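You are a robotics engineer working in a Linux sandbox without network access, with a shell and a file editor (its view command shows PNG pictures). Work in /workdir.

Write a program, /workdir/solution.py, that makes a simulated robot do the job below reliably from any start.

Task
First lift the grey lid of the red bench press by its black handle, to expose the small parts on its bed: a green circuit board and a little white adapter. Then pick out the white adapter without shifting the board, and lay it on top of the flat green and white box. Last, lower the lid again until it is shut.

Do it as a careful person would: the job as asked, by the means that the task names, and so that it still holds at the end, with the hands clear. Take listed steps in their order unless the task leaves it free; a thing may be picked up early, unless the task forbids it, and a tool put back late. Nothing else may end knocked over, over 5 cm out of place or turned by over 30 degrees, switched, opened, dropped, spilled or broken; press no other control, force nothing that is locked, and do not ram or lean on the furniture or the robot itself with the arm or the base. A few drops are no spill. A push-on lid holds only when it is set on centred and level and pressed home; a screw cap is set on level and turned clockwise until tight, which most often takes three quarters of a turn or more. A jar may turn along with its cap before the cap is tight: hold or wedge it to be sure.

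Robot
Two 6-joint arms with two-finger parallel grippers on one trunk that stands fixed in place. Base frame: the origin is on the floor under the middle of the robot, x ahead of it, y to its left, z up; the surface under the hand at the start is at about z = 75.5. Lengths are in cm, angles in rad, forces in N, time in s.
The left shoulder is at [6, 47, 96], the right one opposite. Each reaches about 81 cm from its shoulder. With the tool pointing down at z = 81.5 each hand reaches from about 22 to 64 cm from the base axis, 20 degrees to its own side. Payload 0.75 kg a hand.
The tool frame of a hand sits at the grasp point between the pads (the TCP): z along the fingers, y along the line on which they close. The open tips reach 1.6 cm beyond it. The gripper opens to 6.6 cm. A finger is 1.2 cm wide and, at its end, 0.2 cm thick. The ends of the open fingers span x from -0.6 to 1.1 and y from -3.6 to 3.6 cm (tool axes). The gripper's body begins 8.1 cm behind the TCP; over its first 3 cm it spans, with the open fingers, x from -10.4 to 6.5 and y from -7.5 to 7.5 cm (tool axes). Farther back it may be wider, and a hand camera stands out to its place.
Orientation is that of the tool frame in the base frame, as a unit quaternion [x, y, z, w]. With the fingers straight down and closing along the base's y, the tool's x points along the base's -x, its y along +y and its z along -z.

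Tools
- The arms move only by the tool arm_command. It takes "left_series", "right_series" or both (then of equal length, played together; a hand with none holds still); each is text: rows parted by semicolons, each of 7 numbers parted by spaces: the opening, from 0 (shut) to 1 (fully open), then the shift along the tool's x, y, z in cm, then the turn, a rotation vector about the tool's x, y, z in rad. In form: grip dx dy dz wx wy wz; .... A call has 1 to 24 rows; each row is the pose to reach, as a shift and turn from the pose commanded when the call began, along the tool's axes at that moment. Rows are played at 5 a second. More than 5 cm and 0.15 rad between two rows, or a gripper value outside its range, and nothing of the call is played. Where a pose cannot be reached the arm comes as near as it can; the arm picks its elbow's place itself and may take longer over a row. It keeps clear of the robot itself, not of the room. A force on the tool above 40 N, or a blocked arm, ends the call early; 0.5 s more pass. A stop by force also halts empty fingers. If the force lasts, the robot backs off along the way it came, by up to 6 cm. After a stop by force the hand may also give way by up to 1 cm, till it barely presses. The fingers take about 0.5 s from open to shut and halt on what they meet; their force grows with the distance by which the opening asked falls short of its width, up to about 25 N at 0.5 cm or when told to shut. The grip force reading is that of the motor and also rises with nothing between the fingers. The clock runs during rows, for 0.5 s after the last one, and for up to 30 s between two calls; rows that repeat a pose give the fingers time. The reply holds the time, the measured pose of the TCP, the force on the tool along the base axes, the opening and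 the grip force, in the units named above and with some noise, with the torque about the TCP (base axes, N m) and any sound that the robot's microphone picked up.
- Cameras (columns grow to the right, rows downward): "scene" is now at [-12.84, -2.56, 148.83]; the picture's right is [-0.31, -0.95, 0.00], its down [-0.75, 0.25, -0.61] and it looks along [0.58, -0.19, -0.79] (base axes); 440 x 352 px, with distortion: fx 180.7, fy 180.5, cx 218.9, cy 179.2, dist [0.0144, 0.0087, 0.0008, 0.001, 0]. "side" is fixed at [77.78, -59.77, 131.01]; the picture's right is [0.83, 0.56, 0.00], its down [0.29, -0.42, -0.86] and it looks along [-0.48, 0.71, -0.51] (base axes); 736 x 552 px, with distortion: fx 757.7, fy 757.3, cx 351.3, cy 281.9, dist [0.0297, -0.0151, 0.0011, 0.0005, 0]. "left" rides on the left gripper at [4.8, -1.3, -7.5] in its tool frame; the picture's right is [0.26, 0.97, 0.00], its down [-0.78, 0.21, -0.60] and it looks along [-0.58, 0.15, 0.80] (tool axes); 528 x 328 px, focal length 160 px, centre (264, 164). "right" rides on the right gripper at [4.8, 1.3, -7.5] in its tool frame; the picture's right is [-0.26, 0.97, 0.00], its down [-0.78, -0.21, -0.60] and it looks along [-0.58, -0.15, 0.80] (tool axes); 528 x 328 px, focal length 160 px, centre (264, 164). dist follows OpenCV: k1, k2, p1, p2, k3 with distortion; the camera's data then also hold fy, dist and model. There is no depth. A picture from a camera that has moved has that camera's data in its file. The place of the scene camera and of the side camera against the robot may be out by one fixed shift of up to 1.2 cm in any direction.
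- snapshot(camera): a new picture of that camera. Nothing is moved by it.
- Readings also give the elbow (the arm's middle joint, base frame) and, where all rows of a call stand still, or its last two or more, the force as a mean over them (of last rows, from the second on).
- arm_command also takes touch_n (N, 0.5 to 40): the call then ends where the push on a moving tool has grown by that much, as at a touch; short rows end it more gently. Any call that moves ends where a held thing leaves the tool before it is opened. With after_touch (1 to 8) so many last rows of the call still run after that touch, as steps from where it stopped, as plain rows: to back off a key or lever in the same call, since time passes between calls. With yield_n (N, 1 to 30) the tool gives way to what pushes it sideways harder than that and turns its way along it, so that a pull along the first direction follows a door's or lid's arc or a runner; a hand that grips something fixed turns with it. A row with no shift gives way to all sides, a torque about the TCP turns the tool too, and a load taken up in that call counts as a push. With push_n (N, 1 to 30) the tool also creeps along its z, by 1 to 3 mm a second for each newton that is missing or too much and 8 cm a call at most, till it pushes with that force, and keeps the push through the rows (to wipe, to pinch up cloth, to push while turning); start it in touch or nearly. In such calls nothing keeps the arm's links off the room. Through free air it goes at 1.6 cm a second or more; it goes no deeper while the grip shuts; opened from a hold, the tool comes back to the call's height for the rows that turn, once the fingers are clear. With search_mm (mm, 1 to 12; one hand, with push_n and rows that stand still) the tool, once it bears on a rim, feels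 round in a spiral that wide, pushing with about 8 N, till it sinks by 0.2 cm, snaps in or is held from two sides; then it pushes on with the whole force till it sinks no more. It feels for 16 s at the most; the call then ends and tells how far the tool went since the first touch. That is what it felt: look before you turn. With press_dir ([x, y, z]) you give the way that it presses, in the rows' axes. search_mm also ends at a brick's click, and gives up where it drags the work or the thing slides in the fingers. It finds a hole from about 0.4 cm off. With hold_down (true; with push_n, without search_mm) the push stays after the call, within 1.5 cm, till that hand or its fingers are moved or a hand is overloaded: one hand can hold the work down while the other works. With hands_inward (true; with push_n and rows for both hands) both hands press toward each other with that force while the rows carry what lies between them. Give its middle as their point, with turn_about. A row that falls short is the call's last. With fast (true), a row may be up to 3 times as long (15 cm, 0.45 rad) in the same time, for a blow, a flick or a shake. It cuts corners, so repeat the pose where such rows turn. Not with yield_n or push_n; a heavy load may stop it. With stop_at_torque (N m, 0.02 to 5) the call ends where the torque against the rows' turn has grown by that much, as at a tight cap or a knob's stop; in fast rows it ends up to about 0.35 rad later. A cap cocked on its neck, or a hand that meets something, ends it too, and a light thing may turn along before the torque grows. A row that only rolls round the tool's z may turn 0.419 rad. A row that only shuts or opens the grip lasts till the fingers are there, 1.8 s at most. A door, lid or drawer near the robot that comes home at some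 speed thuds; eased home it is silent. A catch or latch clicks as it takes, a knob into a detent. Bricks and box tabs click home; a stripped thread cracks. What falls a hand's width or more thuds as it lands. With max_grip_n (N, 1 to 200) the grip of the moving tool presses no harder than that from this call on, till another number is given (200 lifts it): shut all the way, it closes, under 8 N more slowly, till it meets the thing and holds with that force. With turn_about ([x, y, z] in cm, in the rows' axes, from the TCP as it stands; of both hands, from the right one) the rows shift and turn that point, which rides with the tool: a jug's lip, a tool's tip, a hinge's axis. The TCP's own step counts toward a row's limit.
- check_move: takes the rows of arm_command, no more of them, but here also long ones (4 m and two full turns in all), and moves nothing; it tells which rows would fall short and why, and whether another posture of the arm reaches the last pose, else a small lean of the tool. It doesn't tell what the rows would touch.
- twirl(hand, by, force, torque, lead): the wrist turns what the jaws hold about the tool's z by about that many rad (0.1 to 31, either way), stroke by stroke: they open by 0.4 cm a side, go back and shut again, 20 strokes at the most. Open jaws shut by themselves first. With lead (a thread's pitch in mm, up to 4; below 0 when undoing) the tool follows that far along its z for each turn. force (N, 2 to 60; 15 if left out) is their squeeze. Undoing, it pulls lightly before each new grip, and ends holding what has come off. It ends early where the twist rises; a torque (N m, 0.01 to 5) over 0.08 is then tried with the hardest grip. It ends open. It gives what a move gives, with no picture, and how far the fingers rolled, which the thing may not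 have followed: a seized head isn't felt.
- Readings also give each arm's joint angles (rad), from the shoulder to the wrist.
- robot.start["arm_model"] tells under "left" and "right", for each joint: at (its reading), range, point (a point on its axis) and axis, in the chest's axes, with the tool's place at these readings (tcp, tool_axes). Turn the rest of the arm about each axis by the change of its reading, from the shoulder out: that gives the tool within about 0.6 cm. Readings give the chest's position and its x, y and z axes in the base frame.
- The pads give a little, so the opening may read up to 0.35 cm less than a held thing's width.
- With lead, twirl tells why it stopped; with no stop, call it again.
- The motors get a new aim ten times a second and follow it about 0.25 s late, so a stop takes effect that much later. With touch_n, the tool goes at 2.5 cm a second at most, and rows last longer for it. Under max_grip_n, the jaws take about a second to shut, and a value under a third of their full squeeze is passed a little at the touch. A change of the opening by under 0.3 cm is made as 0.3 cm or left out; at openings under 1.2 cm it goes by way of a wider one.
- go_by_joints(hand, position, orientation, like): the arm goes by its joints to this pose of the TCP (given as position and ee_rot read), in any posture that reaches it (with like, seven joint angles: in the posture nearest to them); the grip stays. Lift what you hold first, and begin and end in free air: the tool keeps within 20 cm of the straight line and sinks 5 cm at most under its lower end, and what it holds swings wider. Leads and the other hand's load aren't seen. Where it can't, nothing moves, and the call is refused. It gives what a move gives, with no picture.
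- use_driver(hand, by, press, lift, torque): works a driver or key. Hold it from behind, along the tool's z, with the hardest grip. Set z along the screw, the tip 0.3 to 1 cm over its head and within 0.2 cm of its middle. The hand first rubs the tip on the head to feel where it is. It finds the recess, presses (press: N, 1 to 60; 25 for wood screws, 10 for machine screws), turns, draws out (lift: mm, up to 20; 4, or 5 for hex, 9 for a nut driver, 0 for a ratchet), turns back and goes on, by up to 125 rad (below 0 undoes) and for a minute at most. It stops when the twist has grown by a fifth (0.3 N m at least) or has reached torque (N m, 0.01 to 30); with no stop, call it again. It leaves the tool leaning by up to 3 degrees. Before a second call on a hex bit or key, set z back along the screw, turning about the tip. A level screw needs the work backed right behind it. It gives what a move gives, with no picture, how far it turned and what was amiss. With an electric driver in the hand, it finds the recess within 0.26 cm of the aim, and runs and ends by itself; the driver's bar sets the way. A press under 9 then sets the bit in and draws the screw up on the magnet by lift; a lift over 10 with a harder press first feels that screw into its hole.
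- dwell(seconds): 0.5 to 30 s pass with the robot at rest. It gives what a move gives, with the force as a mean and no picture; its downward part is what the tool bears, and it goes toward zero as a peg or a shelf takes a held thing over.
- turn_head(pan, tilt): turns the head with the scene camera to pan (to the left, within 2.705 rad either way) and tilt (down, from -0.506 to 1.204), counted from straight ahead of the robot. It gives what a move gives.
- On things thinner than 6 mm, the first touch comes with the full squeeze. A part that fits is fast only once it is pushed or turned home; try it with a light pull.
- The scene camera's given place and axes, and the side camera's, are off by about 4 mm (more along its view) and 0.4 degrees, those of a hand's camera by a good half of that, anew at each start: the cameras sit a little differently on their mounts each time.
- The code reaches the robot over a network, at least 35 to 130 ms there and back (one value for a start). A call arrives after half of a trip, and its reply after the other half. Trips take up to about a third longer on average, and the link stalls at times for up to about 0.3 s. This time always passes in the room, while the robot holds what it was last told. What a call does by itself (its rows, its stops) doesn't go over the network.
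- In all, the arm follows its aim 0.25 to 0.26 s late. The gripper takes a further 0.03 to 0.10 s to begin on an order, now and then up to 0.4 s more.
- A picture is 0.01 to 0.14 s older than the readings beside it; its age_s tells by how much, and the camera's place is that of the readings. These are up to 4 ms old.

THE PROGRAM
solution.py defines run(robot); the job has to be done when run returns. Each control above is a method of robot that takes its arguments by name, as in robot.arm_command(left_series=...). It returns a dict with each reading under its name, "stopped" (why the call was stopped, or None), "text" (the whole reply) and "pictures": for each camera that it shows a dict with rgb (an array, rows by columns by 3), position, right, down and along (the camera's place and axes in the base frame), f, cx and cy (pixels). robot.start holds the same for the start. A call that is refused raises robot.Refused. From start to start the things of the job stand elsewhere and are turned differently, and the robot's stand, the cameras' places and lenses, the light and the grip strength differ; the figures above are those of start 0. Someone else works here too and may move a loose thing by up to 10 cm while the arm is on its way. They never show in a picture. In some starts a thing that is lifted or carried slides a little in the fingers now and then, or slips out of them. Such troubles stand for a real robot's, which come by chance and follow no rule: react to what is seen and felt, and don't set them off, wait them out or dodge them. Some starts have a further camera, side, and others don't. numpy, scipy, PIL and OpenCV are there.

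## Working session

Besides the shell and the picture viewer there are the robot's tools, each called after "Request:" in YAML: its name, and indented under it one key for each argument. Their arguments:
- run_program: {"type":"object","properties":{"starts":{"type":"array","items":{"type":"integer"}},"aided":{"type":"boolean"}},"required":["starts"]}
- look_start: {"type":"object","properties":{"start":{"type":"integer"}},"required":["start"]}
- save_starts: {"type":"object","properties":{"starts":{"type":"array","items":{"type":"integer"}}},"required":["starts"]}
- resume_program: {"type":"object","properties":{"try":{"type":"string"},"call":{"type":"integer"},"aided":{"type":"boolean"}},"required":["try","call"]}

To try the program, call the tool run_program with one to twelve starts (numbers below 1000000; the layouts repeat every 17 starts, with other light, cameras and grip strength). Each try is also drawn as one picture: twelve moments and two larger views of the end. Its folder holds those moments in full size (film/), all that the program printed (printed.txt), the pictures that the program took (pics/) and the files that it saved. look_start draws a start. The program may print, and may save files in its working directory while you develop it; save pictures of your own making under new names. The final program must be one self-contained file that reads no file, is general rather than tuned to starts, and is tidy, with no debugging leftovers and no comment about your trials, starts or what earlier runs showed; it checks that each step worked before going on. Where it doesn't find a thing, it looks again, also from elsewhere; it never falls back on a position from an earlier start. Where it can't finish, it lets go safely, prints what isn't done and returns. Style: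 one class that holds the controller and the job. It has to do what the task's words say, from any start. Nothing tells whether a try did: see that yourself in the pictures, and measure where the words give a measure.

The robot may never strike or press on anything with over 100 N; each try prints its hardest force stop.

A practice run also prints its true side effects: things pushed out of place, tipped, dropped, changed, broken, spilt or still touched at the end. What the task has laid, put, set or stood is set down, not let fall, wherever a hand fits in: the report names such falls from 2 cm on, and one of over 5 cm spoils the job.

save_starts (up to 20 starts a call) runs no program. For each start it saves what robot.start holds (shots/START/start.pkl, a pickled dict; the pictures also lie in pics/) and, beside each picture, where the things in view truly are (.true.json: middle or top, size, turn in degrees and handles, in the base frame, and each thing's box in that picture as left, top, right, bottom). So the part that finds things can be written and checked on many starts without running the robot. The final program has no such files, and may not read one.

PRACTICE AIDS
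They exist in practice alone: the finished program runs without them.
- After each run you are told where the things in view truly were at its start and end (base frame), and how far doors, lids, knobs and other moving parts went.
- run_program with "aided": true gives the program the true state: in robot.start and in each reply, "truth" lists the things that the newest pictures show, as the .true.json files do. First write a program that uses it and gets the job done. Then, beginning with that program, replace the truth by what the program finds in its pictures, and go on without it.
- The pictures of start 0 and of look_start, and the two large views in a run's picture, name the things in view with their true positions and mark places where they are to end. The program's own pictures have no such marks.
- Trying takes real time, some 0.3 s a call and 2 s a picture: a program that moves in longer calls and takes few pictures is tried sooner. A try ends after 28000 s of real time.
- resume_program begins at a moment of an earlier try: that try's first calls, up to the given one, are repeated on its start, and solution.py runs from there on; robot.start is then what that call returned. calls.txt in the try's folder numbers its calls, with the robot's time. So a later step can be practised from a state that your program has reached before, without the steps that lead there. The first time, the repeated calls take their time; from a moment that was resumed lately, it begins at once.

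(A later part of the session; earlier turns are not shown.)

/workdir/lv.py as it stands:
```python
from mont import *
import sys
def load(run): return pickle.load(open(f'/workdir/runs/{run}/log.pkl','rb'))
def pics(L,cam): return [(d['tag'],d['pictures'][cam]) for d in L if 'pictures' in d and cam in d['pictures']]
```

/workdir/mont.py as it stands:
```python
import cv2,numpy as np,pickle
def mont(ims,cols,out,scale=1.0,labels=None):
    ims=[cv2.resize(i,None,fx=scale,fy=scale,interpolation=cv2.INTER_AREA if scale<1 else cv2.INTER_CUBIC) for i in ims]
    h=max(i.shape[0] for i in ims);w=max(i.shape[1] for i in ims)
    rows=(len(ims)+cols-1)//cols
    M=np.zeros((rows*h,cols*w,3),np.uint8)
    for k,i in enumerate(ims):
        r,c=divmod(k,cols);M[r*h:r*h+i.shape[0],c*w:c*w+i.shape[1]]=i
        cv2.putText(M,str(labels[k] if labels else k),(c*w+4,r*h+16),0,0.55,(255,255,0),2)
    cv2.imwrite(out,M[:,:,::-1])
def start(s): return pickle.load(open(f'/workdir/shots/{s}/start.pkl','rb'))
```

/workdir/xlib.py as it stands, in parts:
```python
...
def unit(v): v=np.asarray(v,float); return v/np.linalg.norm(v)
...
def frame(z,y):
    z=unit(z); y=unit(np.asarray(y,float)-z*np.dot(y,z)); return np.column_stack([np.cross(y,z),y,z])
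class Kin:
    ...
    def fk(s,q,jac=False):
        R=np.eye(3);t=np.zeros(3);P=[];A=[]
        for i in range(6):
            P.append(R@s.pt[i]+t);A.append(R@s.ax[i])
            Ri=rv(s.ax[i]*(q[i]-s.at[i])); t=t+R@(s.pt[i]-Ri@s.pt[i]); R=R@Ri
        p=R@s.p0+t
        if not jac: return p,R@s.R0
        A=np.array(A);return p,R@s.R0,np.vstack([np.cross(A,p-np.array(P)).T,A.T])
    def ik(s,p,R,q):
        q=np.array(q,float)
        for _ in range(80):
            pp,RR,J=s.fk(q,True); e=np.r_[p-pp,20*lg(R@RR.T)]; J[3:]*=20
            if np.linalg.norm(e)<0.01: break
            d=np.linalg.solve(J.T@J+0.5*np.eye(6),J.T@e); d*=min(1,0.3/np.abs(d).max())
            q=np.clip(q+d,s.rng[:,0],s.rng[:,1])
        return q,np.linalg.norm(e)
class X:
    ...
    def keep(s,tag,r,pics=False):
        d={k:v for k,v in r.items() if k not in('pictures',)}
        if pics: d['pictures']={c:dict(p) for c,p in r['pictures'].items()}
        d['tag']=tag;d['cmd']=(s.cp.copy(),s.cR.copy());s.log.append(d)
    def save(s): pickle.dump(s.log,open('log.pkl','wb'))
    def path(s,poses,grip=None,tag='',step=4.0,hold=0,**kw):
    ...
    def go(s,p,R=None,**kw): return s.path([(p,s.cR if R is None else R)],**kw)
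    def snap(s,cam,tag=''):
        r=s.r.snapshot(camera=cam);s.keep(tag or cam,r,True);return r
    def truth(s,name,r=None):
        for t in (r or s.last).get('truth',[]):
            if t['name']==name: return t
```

View /workdir/v/a.png

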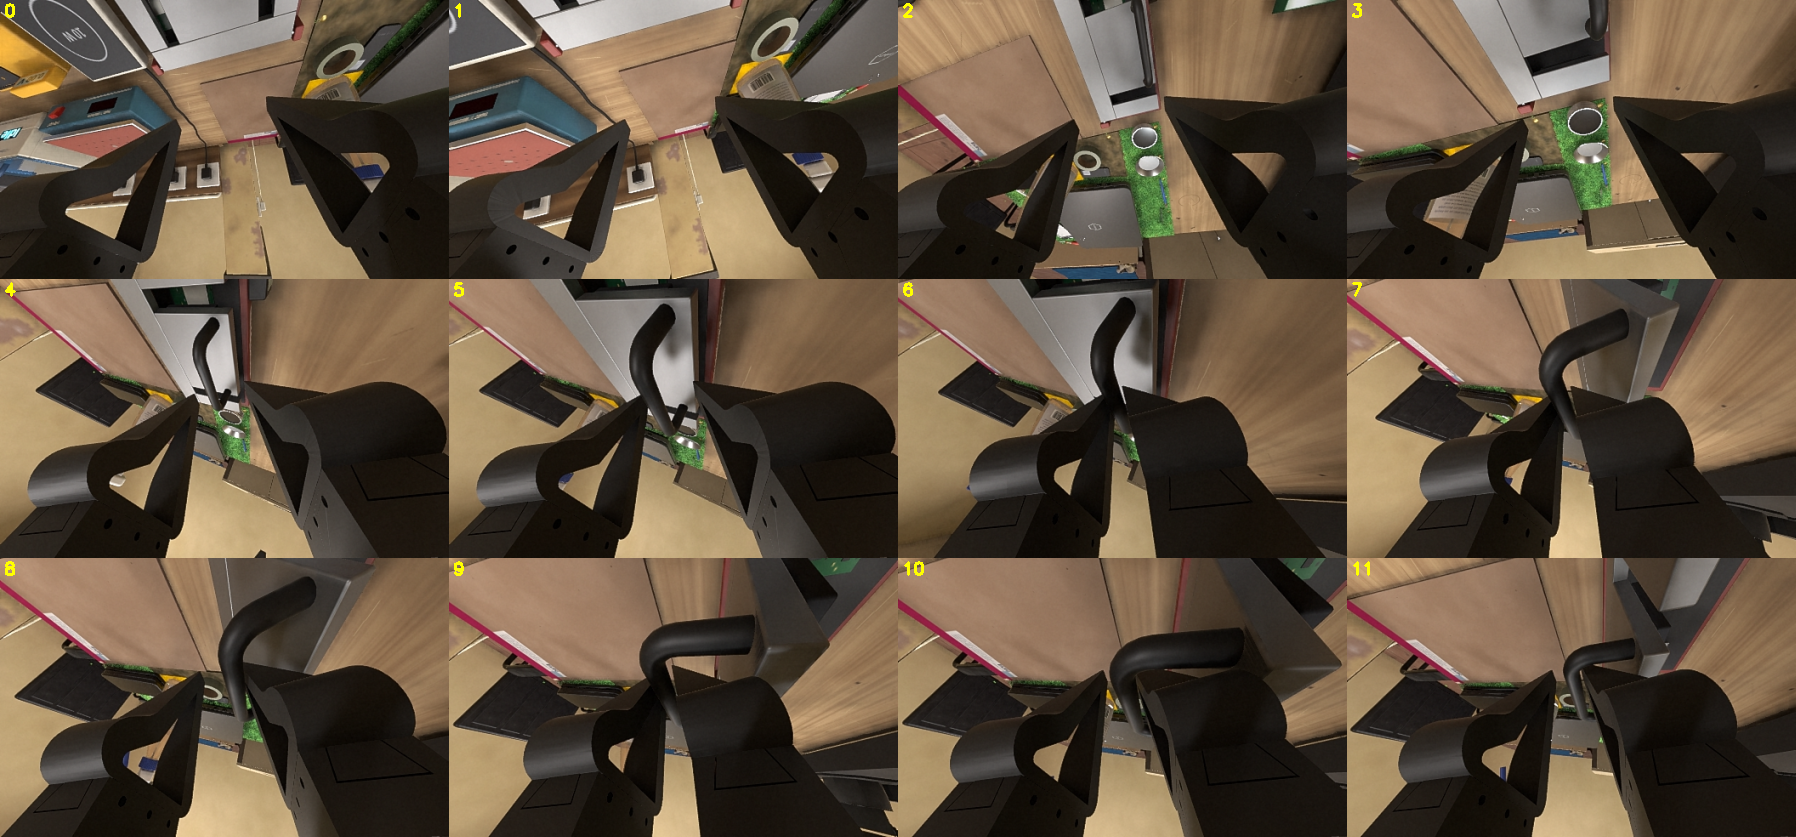

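View /workdir/v/b.png

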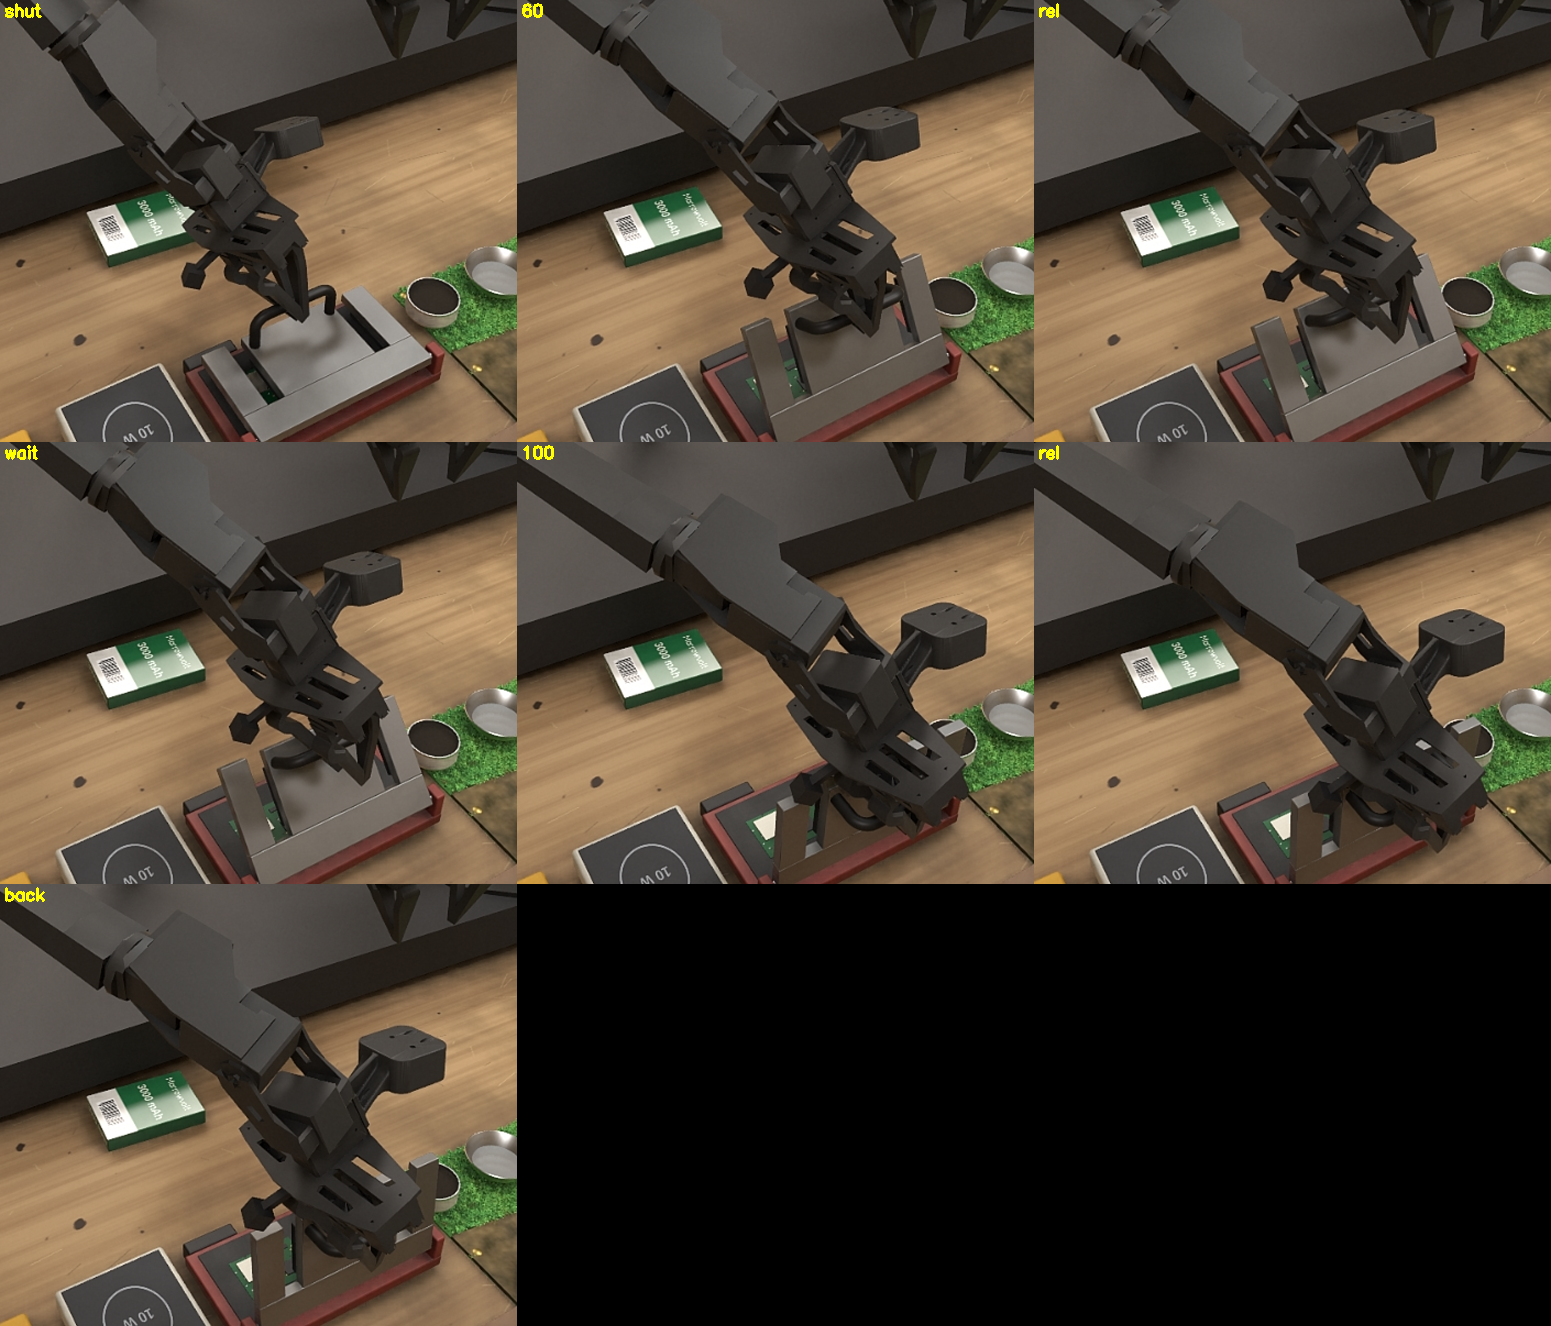

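```bash
cd /workdir; cat > cam.py <<'E'
import numpy as np,cv2
def camR(p): 
    M=np.column_stack([p['right'],p['down'],p['along']]);u,_,v=np.linalg.svd(M);return u@v
def proj(p,P,R=None,c=None):
    R=camR(p) if R is None else R;c=p['position'] if c is None else c
    q=(np.asarray(P,float)-c)@R;x=q[...,0]/q[...,2];y=q[...,1]/q[...,2]
    if 'dist' in p:
        k1,k2,p1,p2,k3=p['dist'];r=x*x+y*y;g=1+r*(k1+r*(k2+r*k3))
        x,y=x*g+2*p1*x*y+p2*(r+2*x*x),y*g+p1*(r+2*y*y)+2*p2*x*y
    return np.stack([p['f']*x+p['cx']-0.5,p.get('fy',p['f'])*y+p['cy']-0.5],-1)
def rect(p,o,eu,ev,nu,nv,R=None,c=None):
    U,V=np.meshgrid(np.arange(nu),np.arange(nv))
    uv=proj(p,np.array(o)+U[...,None]*np.array(eu)+V[...,None]*np.array(ev),R,c).astype(np.float32)
    return cv2.remap(p['rgb'],uv[...,0],uv[...,1],cv2.INTER_CUBIC)
E
python3 -c "
from lv import *;from cam import *
ims=[]
for s,piv in [(3,(58.7,-8.5)),(2,(53.7,-3.5))]:
  p=start(s)['pictures']['side']
  for z in (79.9,77.1):
    im=rect(p,[piv[0]+3,piv[1]+12,z],[0,-1/35,0],[-1/35,0,0],24*35,16*35).copy()
    for k in range(25): cv2.line(im,(k*35,0),(k*35,8 if k%2 else 560),(255,255,0) if k==12 else (90,200,255),1) if k%4==0 or k%2 else None
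    for k in range(17): cv2.line(im,(0,k*35),(840 if k%4==3 else 8,k*35),(255,255,0) if k==3 else (90,200,255),1)
    ims.append(im)
mont(ims,2,'v/a.png')
"
```

```text
(no output)
```

View /workdir/v/a.png

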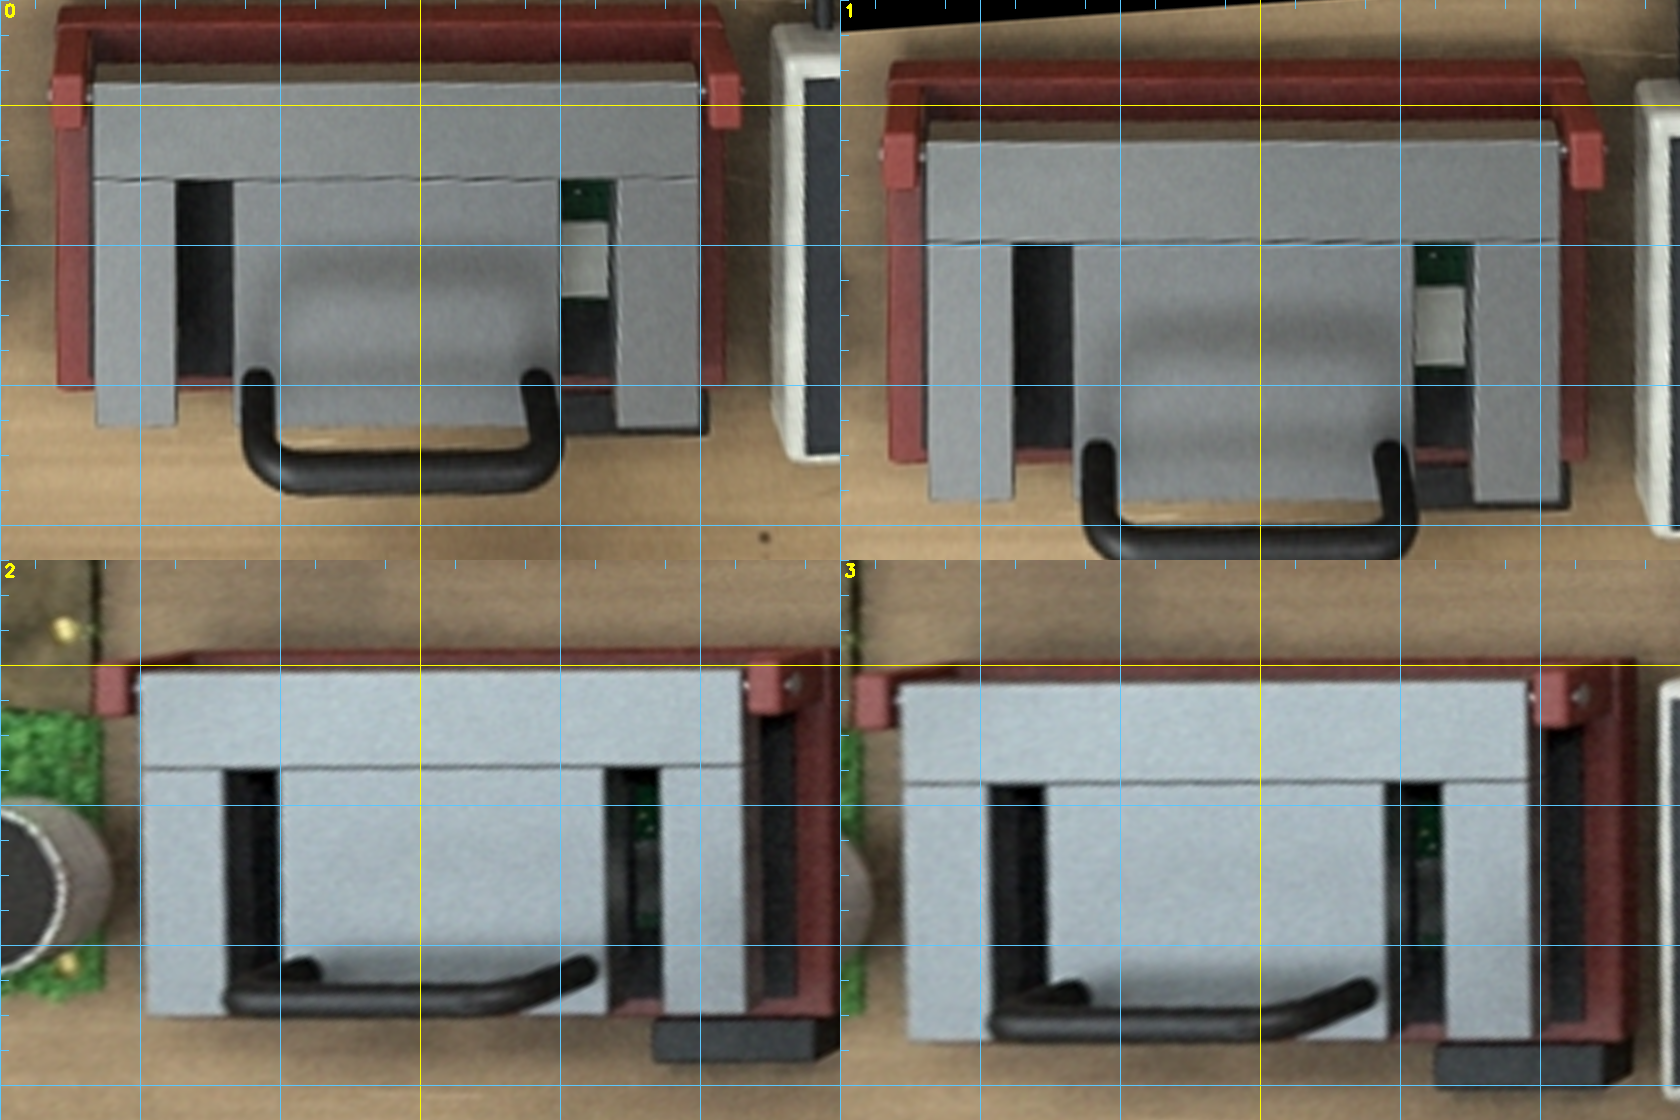

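```bash
cd /workdir; cat > solution.py <<'E'
import sys,os,time,io,contextlib
sys.path.insert(0,'/workdir')
from xlib import *
def ori(phi,a):
    phi,a=np.radians([phi,a])
    return frame([np.sin(phi)*np.cos(a),np.sin(a),-np.cos(phi)*np.cos(a)],[-np.cos(phi),0,-np.sin(phi)])
def run(robot):
    with contextlib.redirect_stdout(io.StringIO()): x=work(robot)
    x.save()
def work(robot):
    xl=X(robot,'left');xl.go([30,32,106])
    x=X(robot);K=Kin(robot.start['arm_model']['right'])
    lid=x.truth('press lid');piv=np.array(lid['pivot'])
    rng=np.random.default_rng(int(piv[0]*10))
    q=K.at;n=0
    while n<22:
        z=unit([rng.uniform(-0.1,0.9),rng.uniform(-0.2,0.7),-1]);yaw=rng.choice([0,0.3,1.57,0.8,1.57])
        R=frame(z,[-np.sin(yaw),np.cos(yaw),0])
        p=piv+[-5,rng.uniform(-2,2),0]-R@[2.3,0,rng.uniform(11,17)]
        q2,e=K.ik(p,R,q)
        if e>0.05 or q2[2]<0.8 or q2[4]<0.3 or p[2]<88.5: continue
        q=q2;n+=1
        x.go(p,R,tag='mv')
        for _ in range(2): r=robot.dwell(seconds=0.6);x.last=r;x.keep('dw',r)
        x.snap('right')
        if n%3==0:
            for k in range(4):
                x.go(x.cp+rng.normal(size=3)*0.4,tag='small')
            x.snap('right')
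    x.go(piv+[-22,-8,12],frame([0,0,-1],[0,1,0]),tag='mv')
    for g in (1,0.75,0.5,0.25,0.0):
        x.go(x.cp,grip=g,hold=4,tag='grip');x.snap('right','finger')
    return x
E
```

```text
(no output)
```

Request:
run_program:
  starts: [2,4]
  aided: true

```text
start 2: the program ran to its end; ended at 127 s after 135 calls; force stops 0; side effects: none; picture: runs/004_start2/film.png
truly, at the start (base frame, cm): press lid middle [48.9, -3.5, 79.2], turned to -0.7 degrees (shut 0.0, open 110.0); battery box middle [31.5, -17.5, 76.4], turned 135.0 degrees; wireless charging pad middle [48.0, -20.0, 77.0], turned -90.0 degrees; test button middle [45.0, -31.0, 77.5], slid to -0.0 (shut 0.0, open 0.2); glue tin middle [47.5, 11.5, 76.9], turned -90.0 degrees; bonding press middle [48.3, -3.5, 77.7], turned -90.0 degrees; green circuit board middle [48.4, -7.5, 77.6], turned 90.0 degrees; battery tester middle [47.0, -35.0, 78.2], turned -90.0 degrees; steel screw dish middle [47.7, 20.0, 76.8], turned 90.0 degrees; heat switch middle [57.2, -37.6, 79.0], turned to -12.0 degrees (shut -12.0, open 12.0); spray head middle [70.1, 14.6, 88.4], turned 128.0 degrees; tape roll middle [61.2, 14.5, 77.0], turned 90.0 degrees; screen warming plate middle [65.0, -31.0, 79.8], turned -90.0 degrees; spray trigger middle [71.5, 12.8, 95.2], turned to -0.0 degrees (shut 0.0, open 22.0); blue glue brush middle [45.5, 33.2, 76.3], turned 92.0 degrees; blue circuit board middle [43.5, -48.0, 75.6], turned -84.0 degrees
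truly, at the end (base frame, cm): press lid middle [48.9, -3.5, 79.2], turned to -0.7 degrees (shut 0.0, open 110.0); battery box middle [31.5, -17.5, 76.4], turned 135.0 degrees; green circuit board middle [48.4, -7.5, 77.6], turned 90.0 degrees; wireless charging pad middle [48.0, -20.0, 77.0], turned -90.0 degrees; bonding press middle [48.3, -3.5, 77.7], turned -90.0 degrees; test button middle [45.0, -31.0, 77.5], slid to -0.0 (shut 0.0, open 0.2); battery tester middle [47.0, -35.0, 78.2], turned -90.0 degrees; glue tin middle [47.5, 11.5, 76.9], turned -90.0 degrees; blue glue brush middle [45.5, 33.2, 76.3], turned 92.0 degrees; steel screw dish middle [47.7, 20.0, 76.8], turned 90.0 degrees; steel tweezers middle [47.3, 46.0, 76.3], turned 86.0 degrees; tweezer arm middle [47.6, 44.9, 76.3], turned to -0.0 degrees (shut 0.0, open 4.0); screen warming plate middle [65.0, -31.0, 79.8], turned -90.0 degrees; blue circuit board middle [43.5, -48.0, 75.6], turned -84.0 degrees; tape roll middle [61.2, 14.5, 77.0], turned 90.0 degrees; spray head middle [70.1, 14.6, 88.4], turned 128.0 degrees
truly, parts that move: press lid turns from 0 (shut) to 110 (open) degrees: -0.7 at the start, -0.7 to -0.7 on the way, -0.7 at the end; test button slides from 0 (shut) to 2 (open) mm: -0 at the start, -0 to -0 on the way, -0 at the end; heat switch turns from -12 (shut) to 12 (open) degrees: -12 at the start, -12 to -12 on the way, -12 at the end; spray trigger turns from 0 (shut) to 22 (open) degrees: -0 at the start, -0 to -0 on the way, -0 at the end; tweezer arm turns from 0 (shut) to 4 (open) degrees: -0 at the start, -0 to -0 on the way, -0 at the end

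start 4: the program ran to its end; ended at 139 s after 135 calls; force stops 0; side effects: none; picture: runs/004_start4/film.png
truly, at the start (base frame, cm): press lid middle [58.9, -13.5, 79.2], turned to -0.7 degrees (shut 0.0, open 110.0); battery box middle [37.3, 0.0, 76.4], turned 156.0 degrees; steel screw dish middle [57.7, 10.0, 76.8], turned 90.0 degrees; glue tin middle [57.5, 1.5, 76.9], turned -90.0 degrees; blue glue brush middle [55.5, 23.1, 76.3], turned 92.0 degrees; green circuit board middle [58.4, -17.5, 77.6], turned 90.0 degrees; wireless charging pad middle [58.0, -30.0, 77.0], turned -90.0 degrees; bonding press middle [58.3, -13.5, 77.7], turned -90.0 degrees; test button middle [55.0, -41.0, 77.5], slid to -0.0 (shut 0.0, open 0.2); steel tweezers middle [57.3, 36.0, 76.3], turned 86.0 degrees; tweezer arm middle [57.6, 34.9, 76.3], turned to -0.0 degrees (shut 0.0, open 4.0); battery tester middle [57.0, -45.0, 78.2], turned -90.0 degrees; tape roll middle [71.2, 4.5, 77.0], turned 90.0 degrees; small black battery middle [71.7, 10.0, 76.2], turned 82.0 degrees
truly, at the end (base frame, cm): press lid middle [58.9, -13.5, 79.2], turned to -0.7 degrees (shut 0.0, open 110.0); battery box middle [37.3, 0.0, 76.4], turned 156.0 degrees; green circuit board middle [58.4, -17.5, 77.6], turned 90.0 degrees; wireless charging pad middle [58.0, -30.0, 77.0], turned -90.0 degrees; bonding press middle [58.3, -13.5, 77.7], turned -90.0 degrees; test button middle [55.0, -41.0, 77.5], slid to -0.0 (shut 0.0, open 0.2); glue tin middle [57.5, 1.5, 76.9], turned -90.0 degrees; battery tester middle [57.0, -45.0, 78.2], turned -90.0 degrees; steel screw dish middle [57.7, 10.0, 76.8], turned 90.0 degrees; blue glue brush middle [55.5,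 23.1, 76.3], turned 92.0 degrees; screen warming plate middle [75.0, -41.0, 79.8], turned -90.0 degrees; steel tweezers middle [57.3, 36.0, 76.3], turned 86.0 degrees; tweezer arm middle [57.6, 34.9, 76.3], turned to -0.0 degrees (shut 0.0, open 4.0); tape roll middle [71.2, 4.5, 77.0], turned 90.0 degrees; blue circuit board middle [53.5, -58.0, 75.6], turned -84.0 degrees
truly, parts that move: press lid turns from 0 (shut) to 110 (open) degrees: -0.7 at the start, -0.7 to -0.7 on the way, -0.7 at the end; test button slides from 0 (shut) to 2 (open) mm: -0 at the start, -0 to -0 on the way, -0 at the end; tweezer arm turns from 0 (shut) to 4 (open) degrees: -0 at the start, -0 to -0 on the way, -0 at the end; heat switch turns from -12 (shut) to 12 (open) degrees: -12 at the start, -12 to -12 on the way, -12 at the end; spray trigger turns from 0 (shut) to 22 (open) degrees: -0 at the start, -0 to -0 on the way, -0 at the end
```

```bash
cd /workdir; cat >> lv.py <<'E'
def scat(series,title='',w=420,h=300):
    im=np.full((h,w,3),255,np.uint8)
    X=np.concatenate([s[0] for s in series]);Y=np.concatenate([s[1] for s in series])
    x0,x1,y0,y1=X.min(),X.max()+1e-9,Y.min(),Y.max()+1e-9
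    f=lambda x,y:(int(50+(x-x0)/(x1-x0)*(w-60)),int(h-20-(y-y0)/(y1-y0)*(h-45)))
    for y in np.linspace(y0,y1,5): cv2.putText(im,'%.3f'%y,(0,f(x0,y)[1]),0,0.4,(0,0,0),1)
    for x in np.linspace(x0,x1,4): cv2.putText(im,'%.2f'%x,(f(x,y0)[0]-25,h-4),0,0.4,(0,0,0),1)
    if y0<0<y1: cv2.line(im,f(x0,0),f(x1,0),(180,180,180),1)
    cols=[(255,0,0),(0,0,255),(0,160,0),(200,140,0),(160,0,160),(0,170,170)]
    for k,s in enumerate(series):
        for x,y in zip(*s): cv2.circle(im,f(x,y),2,cols[k%6],-1)
    cv2.putText(im,title,(150,14),0,0.5,(0,0,0),1);return im
E
cat > an1.py <<'E'
from lv import *
from xlib import *
np.set_printoptions(precision=3,suppress=True,linewidth=150)
rows=[]
for run,s in (('004_start2',2),('004_start4',4)):
    L=[d for d in load(run) if 'right_position' in d];K=Kin(start(s)['arm_model']['right'])
    Q=np.array([np.array(d['right_joint angles'])[K.k] for d in L]);C=np.array([K.ik(*d['cmd'],q)[0] for d,q in zip(L,Q)])
    for i,d in enumerate(L):
        if d['tag']=='mv' and L[i+1]['tag']=='dw':
            p,R,J=K.fk(Q[i],True)
            rows.append((Q[i]-Q[i-1],Q[i]-C[i],Q[i+2]-C[i],np.hypot(p[0]-6,p[1]+47),s))
    print('creep rms',np.sqrt(np.mean([(r[2]-r[1])**2 for r in rows],0)))
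    for i,d in enumerate(L[:34]):
        if s==2 and d['tag']=='small': print((C[i]-C[i-1]),(Q[i]-Q[i-1]),(Q[i]-C[i]))
ims=[]
for j in range(6):
    ims.append(scat([(np.array([r[0][j] for r in rows if r[4]==s]),np.array([r[k][j] for r in rows if r[4]==s])) for s in (2,4) for k in (1,2)],'j%d err vs move'%j))
for j in (1,2): ims.append(scat([(np.array([r[3] for r in rows if r[0][j]*sg>0]),np.array([r[2][j] for r in rows if r[0][j]*sg>0])) for sg in (1,-1)],'j%d vs radius'%j))
mont(ims,4,'v/a.png')
E
python3 an1.py
```

```text
creep rms [0.001 0.002 0.005 0.006 0.004 0.004]
[-0.002 -0.003 -0.021 -0.002  0.023  0.006] [ 0.     0.    -0.016  0.     0.021  0.007] [ 0.002  0.001  0.    -0.001  0.002 -0.002]
[ 0.001 -0.002  0.026  0.002 -0.023 -0.007] [ 0.     0.     0.007  0.    -0.014 -0.002] [ 0.001  0.004 -0.019 -0.003  0.011  0.003]
[-0.001  0.032 -0.073 -0.003  0.038  0.013] [-0.002  0.023 -0.047  0.     0.026  0.007] [-0.    -0.006  0.006  0.    -0.001 -0.003]
[-0.001 -0.001 -0.005 -0.     0.007  0.001] [ 0.     0.002 -0.009  0.     0.009  0.002] [ 0.001 -0.003  0.003  0.001  0.002 -0.002]
[ 0.002  0.002 -0.001 -0.    -0.002  0.001] [ 0.     0.     0.     0.    -0.002  0.   ] [ 0.    -0.008 -0.005 -0.002  0.004 -0.004]
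[ 0.007 -0.014  0.032  0.004 -0.019 -0.003] [ 0.003  0.     0.026  0.003 -0.015  0.   ] [-0.004  0.007 -0.011 -0.003  0.008 -0.001]
[ 0.013 -0.029  0.046  0.003 -0.021  0.003] [ 0.014 -0.002  0.047  0.004 -0.023  0.   ] [-0.003  0.034 -0.01  -0.002  0.006 -0.004]
[ 0.    -0.025  0.031  0.003 -0.006 -0.004] [ 0.002 -0.026  0.03   0.002 -0.007  0.001] [-0.001  0.033 -0.011 -0.002  0.004  0.001]
creep rms [0.001 0.003 0.005 0.006 0.004 0.004]
```

View /workdir/v/a.png

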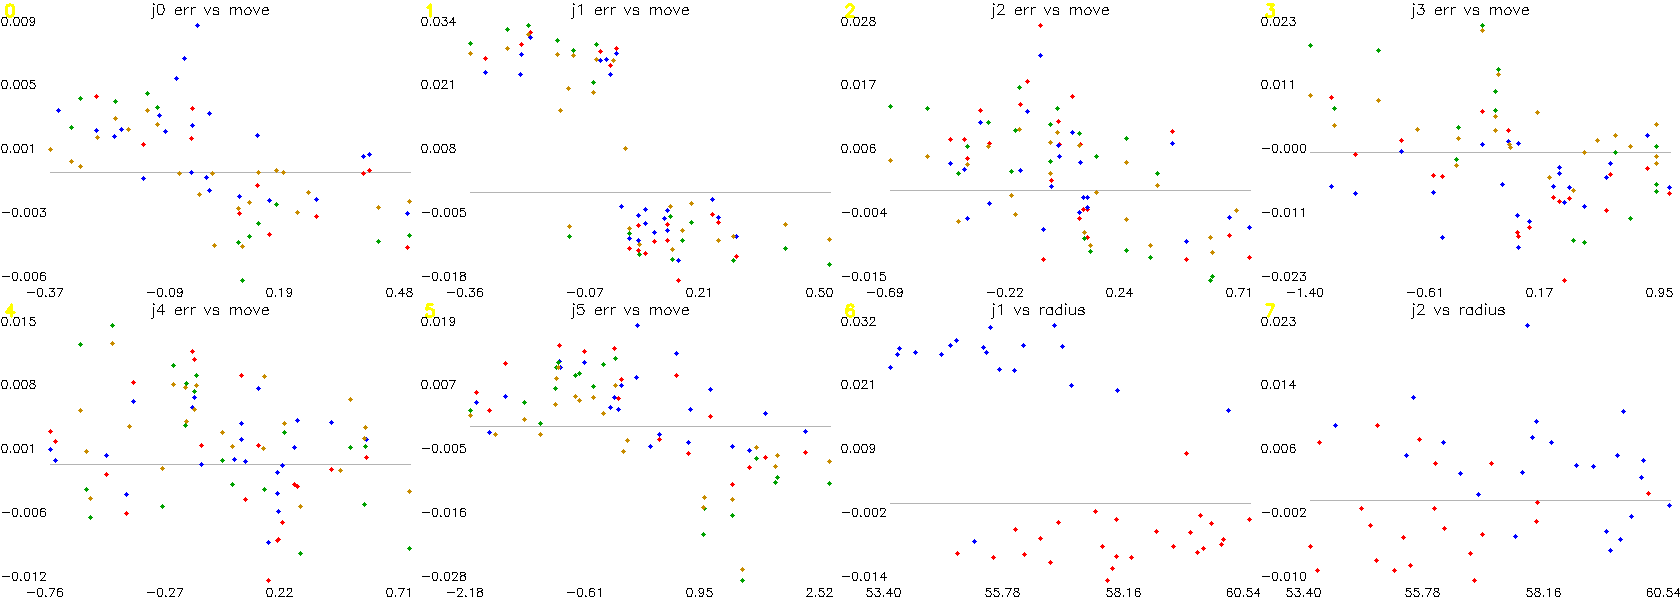

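```bash
cd /workdir; python3 -c "
from lv import *;from cam import *;from xlib import *
np.set_printoptions(precision=2,suppress=True,linewidth=150)
for s in range(0,17,2):
    st=start(s);p=st['pictures']['right'];R=Rot.from_quat(st['right_ee_rot']).as_matrix()
    print(s,p['rgb'].shape,p['f'],p['cx'],p['cy'],'dist' in p,R.T@(p['position']-st['right_position']),R.T@p['along'],R.T@p['right'],st['pictures']['scene']['f'],st['pictures']['scene']['rgb'].shape)
L=load('004_start2');P=[p for t,p in pics(L,'right') if t=='finger']
print([d['right_finger_gap'] for d in L if d['tag']=='grip'])
ims=[]
for p in (P[0],P[2],P[3],P[4]):
    im=(255*(p['rgb']/255.)**0.55).astype(np.uint8)[90:];im=cv2.resize(im,None,fx=1.75,fy=1.75,interpolation=cv2.INTER_CUBIC)
    for u in range(0,528,50): cv2.line(im,(int(u*1.75),0),(int(u*1.75),500),(0,200,255),1);cv2.putText(im,str(u),(int(u*1.75),30),0,0.45,(0,0,255),1)
    for v in range(100,328,50): cv2.line(im,(0,int((v-90)*1.75)),(1000,int((v-90)*1.75)),(0,200,255),1);cv2.putText(im,str(v),(0,int((v-90)*1.75)+30*(v==100)),0,0.45,(0,0,255),1)
    ims.append(im)
mont(ims,2,'v/a.png')
"
```

```text
0 (328, 528, 3) 159.6 264.0 164.0 False [ 4.78  1.23 -7.58] [-0.58 -0.15  0.8 ] [-0.26  0.97 -0.  ] 180.7 (352, 440, 3)
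2 (328, 528, 3) 159.6 264.0 164.0 False [ 4.79  1.25 -7.57] [-0.58 -0.15  0.8 ] [-0.26  0.97  0.  ] 216.0 (352, 440, 3)
4 (328, 528, 3) 159.6 264.0 164.0 False [ 4.82  1.24 -7.6 ] [-0.58 -0.15  0.8 ] [-0.26  0.97  0.  ] 201.7 (352, 440, 3)
6 (328, 528, 3) 159.6 264.0 164.0 False [ 4.75  1.29 -7.61] [-0.58 -0.15  0.8 ] [-0.26  0.97  0.  ] 180.1 (352, 440, 3)
8 (328, 528, 3) 159.6 264.0 164.0 False [ 4.75  1.27 -7.59] [-0.58 -0.15  0.8 ] [-0.26  0.97 -0.  ] 201.7 (352, 440, 3)
10 (328, 528, 3) 159.6 264.0 164.0 False [ 4.73  1.27 -7.57] [-0.58 -0.15  0.8 ] [-0.26  0.97 -0.  ] 173.2 (352, 440, 3)
12 (328, 528, 3) 159.6 264.0 164.0 False [ 4.75  1.26 -7.58] [-0.58 -0.15  0.8 ] [-0.26  0.97  0.  ] 164.3 (352, 440, 3)
14 (328, 528, 3) 159.6 264.0 164.0 False [ 4.77  1.26 -7.57] [-0.58 -0.15  0.8 ] [-0.25  0.97  0.  ] 178.7 (352, 440, 3)
16 (328, 528, 3) 159.6 264.0 164.0 False [ 4.79  1.23 -7.55] [-0.58 -0.15  0.8 ] [-0.26  0.97  0.  ] 221.9 (352, 440, 3)
[6.6, 4.99, 3.29, 1.7, 0.0]
```

View /workdir/v/a.png

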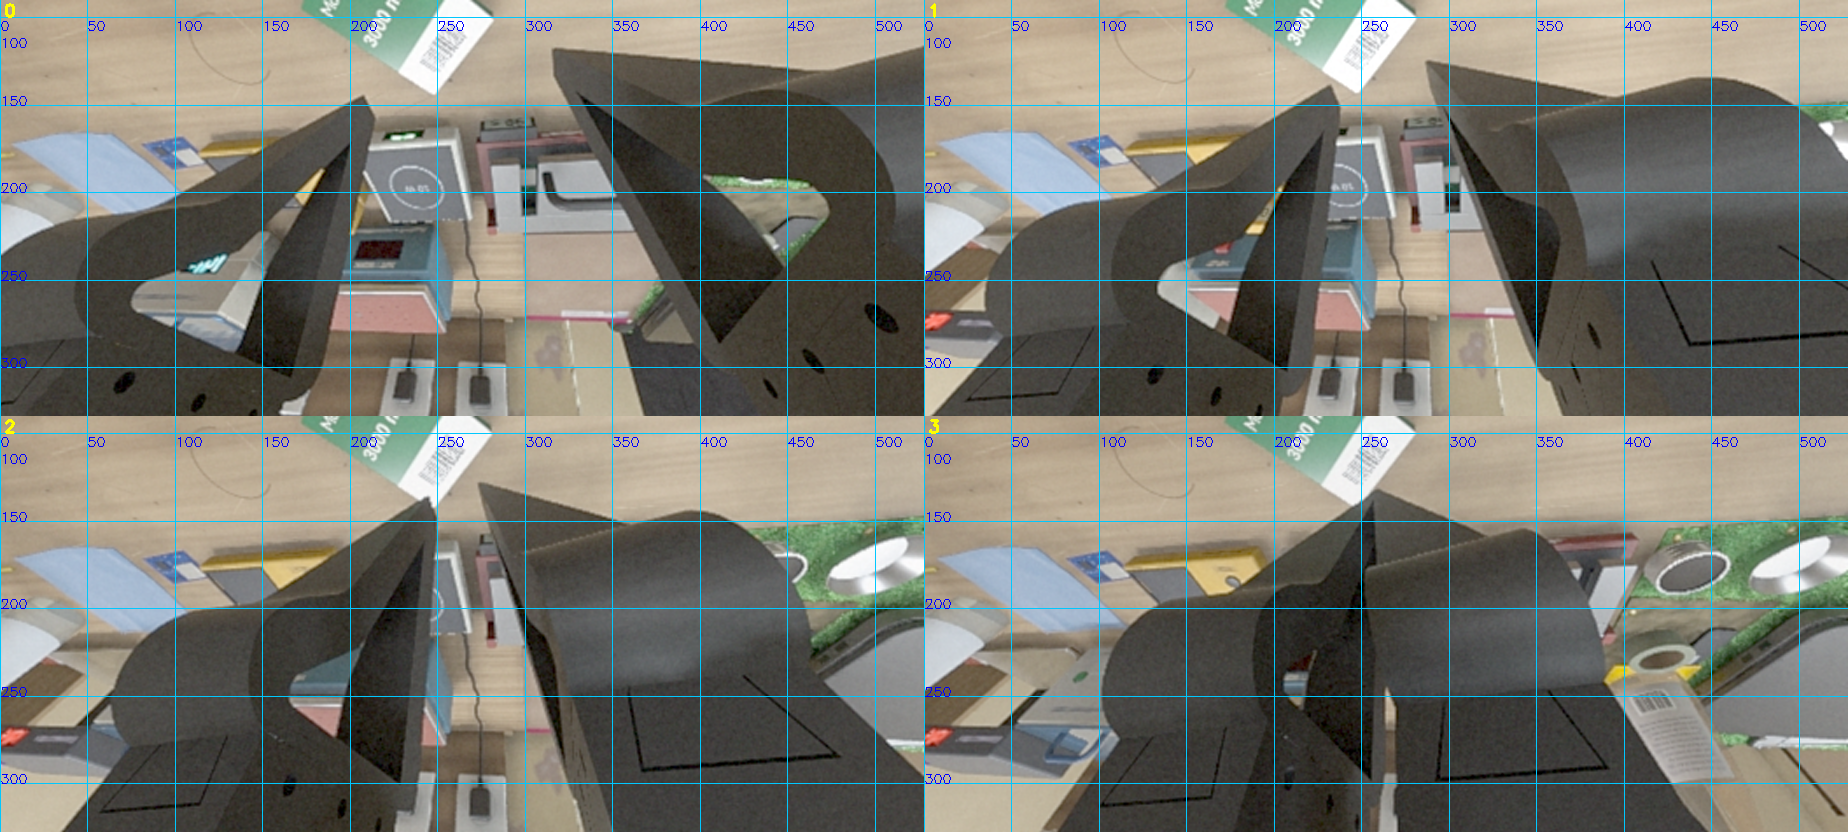

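```bash
cd /workdir; cat > an2.py <<'E'
from lv import *;from cam import *;from xlib import *
from scipy.optimize import least_squares
np.set_printoptions(precision=3,suppress=True,linewidth=150)
for h in ('right','left'):
    T=[]
    for s in range(17):
        st=start(s);p=st['pictures'][h];R=Rot.from_quat(st[h+'_ee_rot']).as_matrix()
        T.append(np.r_[R.T@(p['position']-st[h+'_position']),(R.T@camR(p)).T.ravel()])
    print(h,np.mean(T,0).round(4).tolist(),np.std(T,0)[:3])
    if h=='right': M=np.mean(T,0)
c=M[:3];Rc=M[3:].reshape(3,3).T
p=start(0)['pictures']['right']
def tri(obs,sg):
    r=least_squares(lambda X:np.concatenate([proj(p,[X[0],sg*(X[1]+g/2),X[2]],Rc,c)-np.array(uv) for g,uv in obs]),[1,0,0]);return r.x,np.abs(r.fun).max()
print(tri([(6.6,(207,145)),(3.29,(233,139)),(1.7,(245,136)),(0,(257,133))],-1))
print(tri([(6.6,(214,157)),(3.29,(237,150))],-1))
print(tri([(6.6,(316,117)),(3.29,(287,124)),(1.7,(274,128)),(0,(260,132))],1))
print(tri([(6.6,(316,132)),(3.29,(289,137))],1))
print('knuckle R',tri([(3.29,(445,134)),(1.7,(395,144)),(0,(345,154))],1))
print('knuckle R2',tri([(1.7,(463,225)),(0,(390,240))],1))
print('knuckle L',tri([(3.29,(36,268)),(1.7,(64,262)),(0,(101,255))],-1))
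print('inner L',tri([(6.6,(167,304)),(3.29,(208,301)),(1.7,(229,299)),(0,(255,296))],-1))
print('inner R',tri([(6.6,(411,287)),(3.29,(350,292))],1))
E
python3 an2.py
```

```text
right [4.7676, 1.2587, -7.5858, -0.2559, 0.9667, 0.0001, -0.7758, -0.2053, -0.5966, -0.5768, -0.1527, 0.8025] [0.022 0.017 0.019]
left [4.7729, -1.264, -7.5111, 0.256, 0.9667, -0.0004, -0.7756, 0.2052, -0.5969, -0.5769, 0.1532, 0.8023] [0.02  0.014 0.016]
(array([0.756, 0.157, 1.207]), np.float64(0.8410038525852883))
(array([-0.144,  0.169,  1.245]), np.float64(0.8104142329440265))
(array([ 0.823, -0.008,  1.21 ]), np.float64(0.7879489001900879))
(array([-0.178, -0.025,  1.453]), np.float64(0.6090998987421585))
knuckle R (array([ 2.781,  2.321, -5.076]), np.float64(0.3418178877530522))
knuckle R2 (array([ 2.347,  2.36 , -6.461]), np.float64(3.015054019345257))
knuckle L (array([ 2.468,  2.507, -6.229]), np.float64(1.8033056312339113))
inner L (array([-1.581,  0.74 , -5.989]), np.float64(0.9840258231214989))
inner R (array([-1.657,  0.602, -6.039]), np.float64(0.10556848517609296))
```

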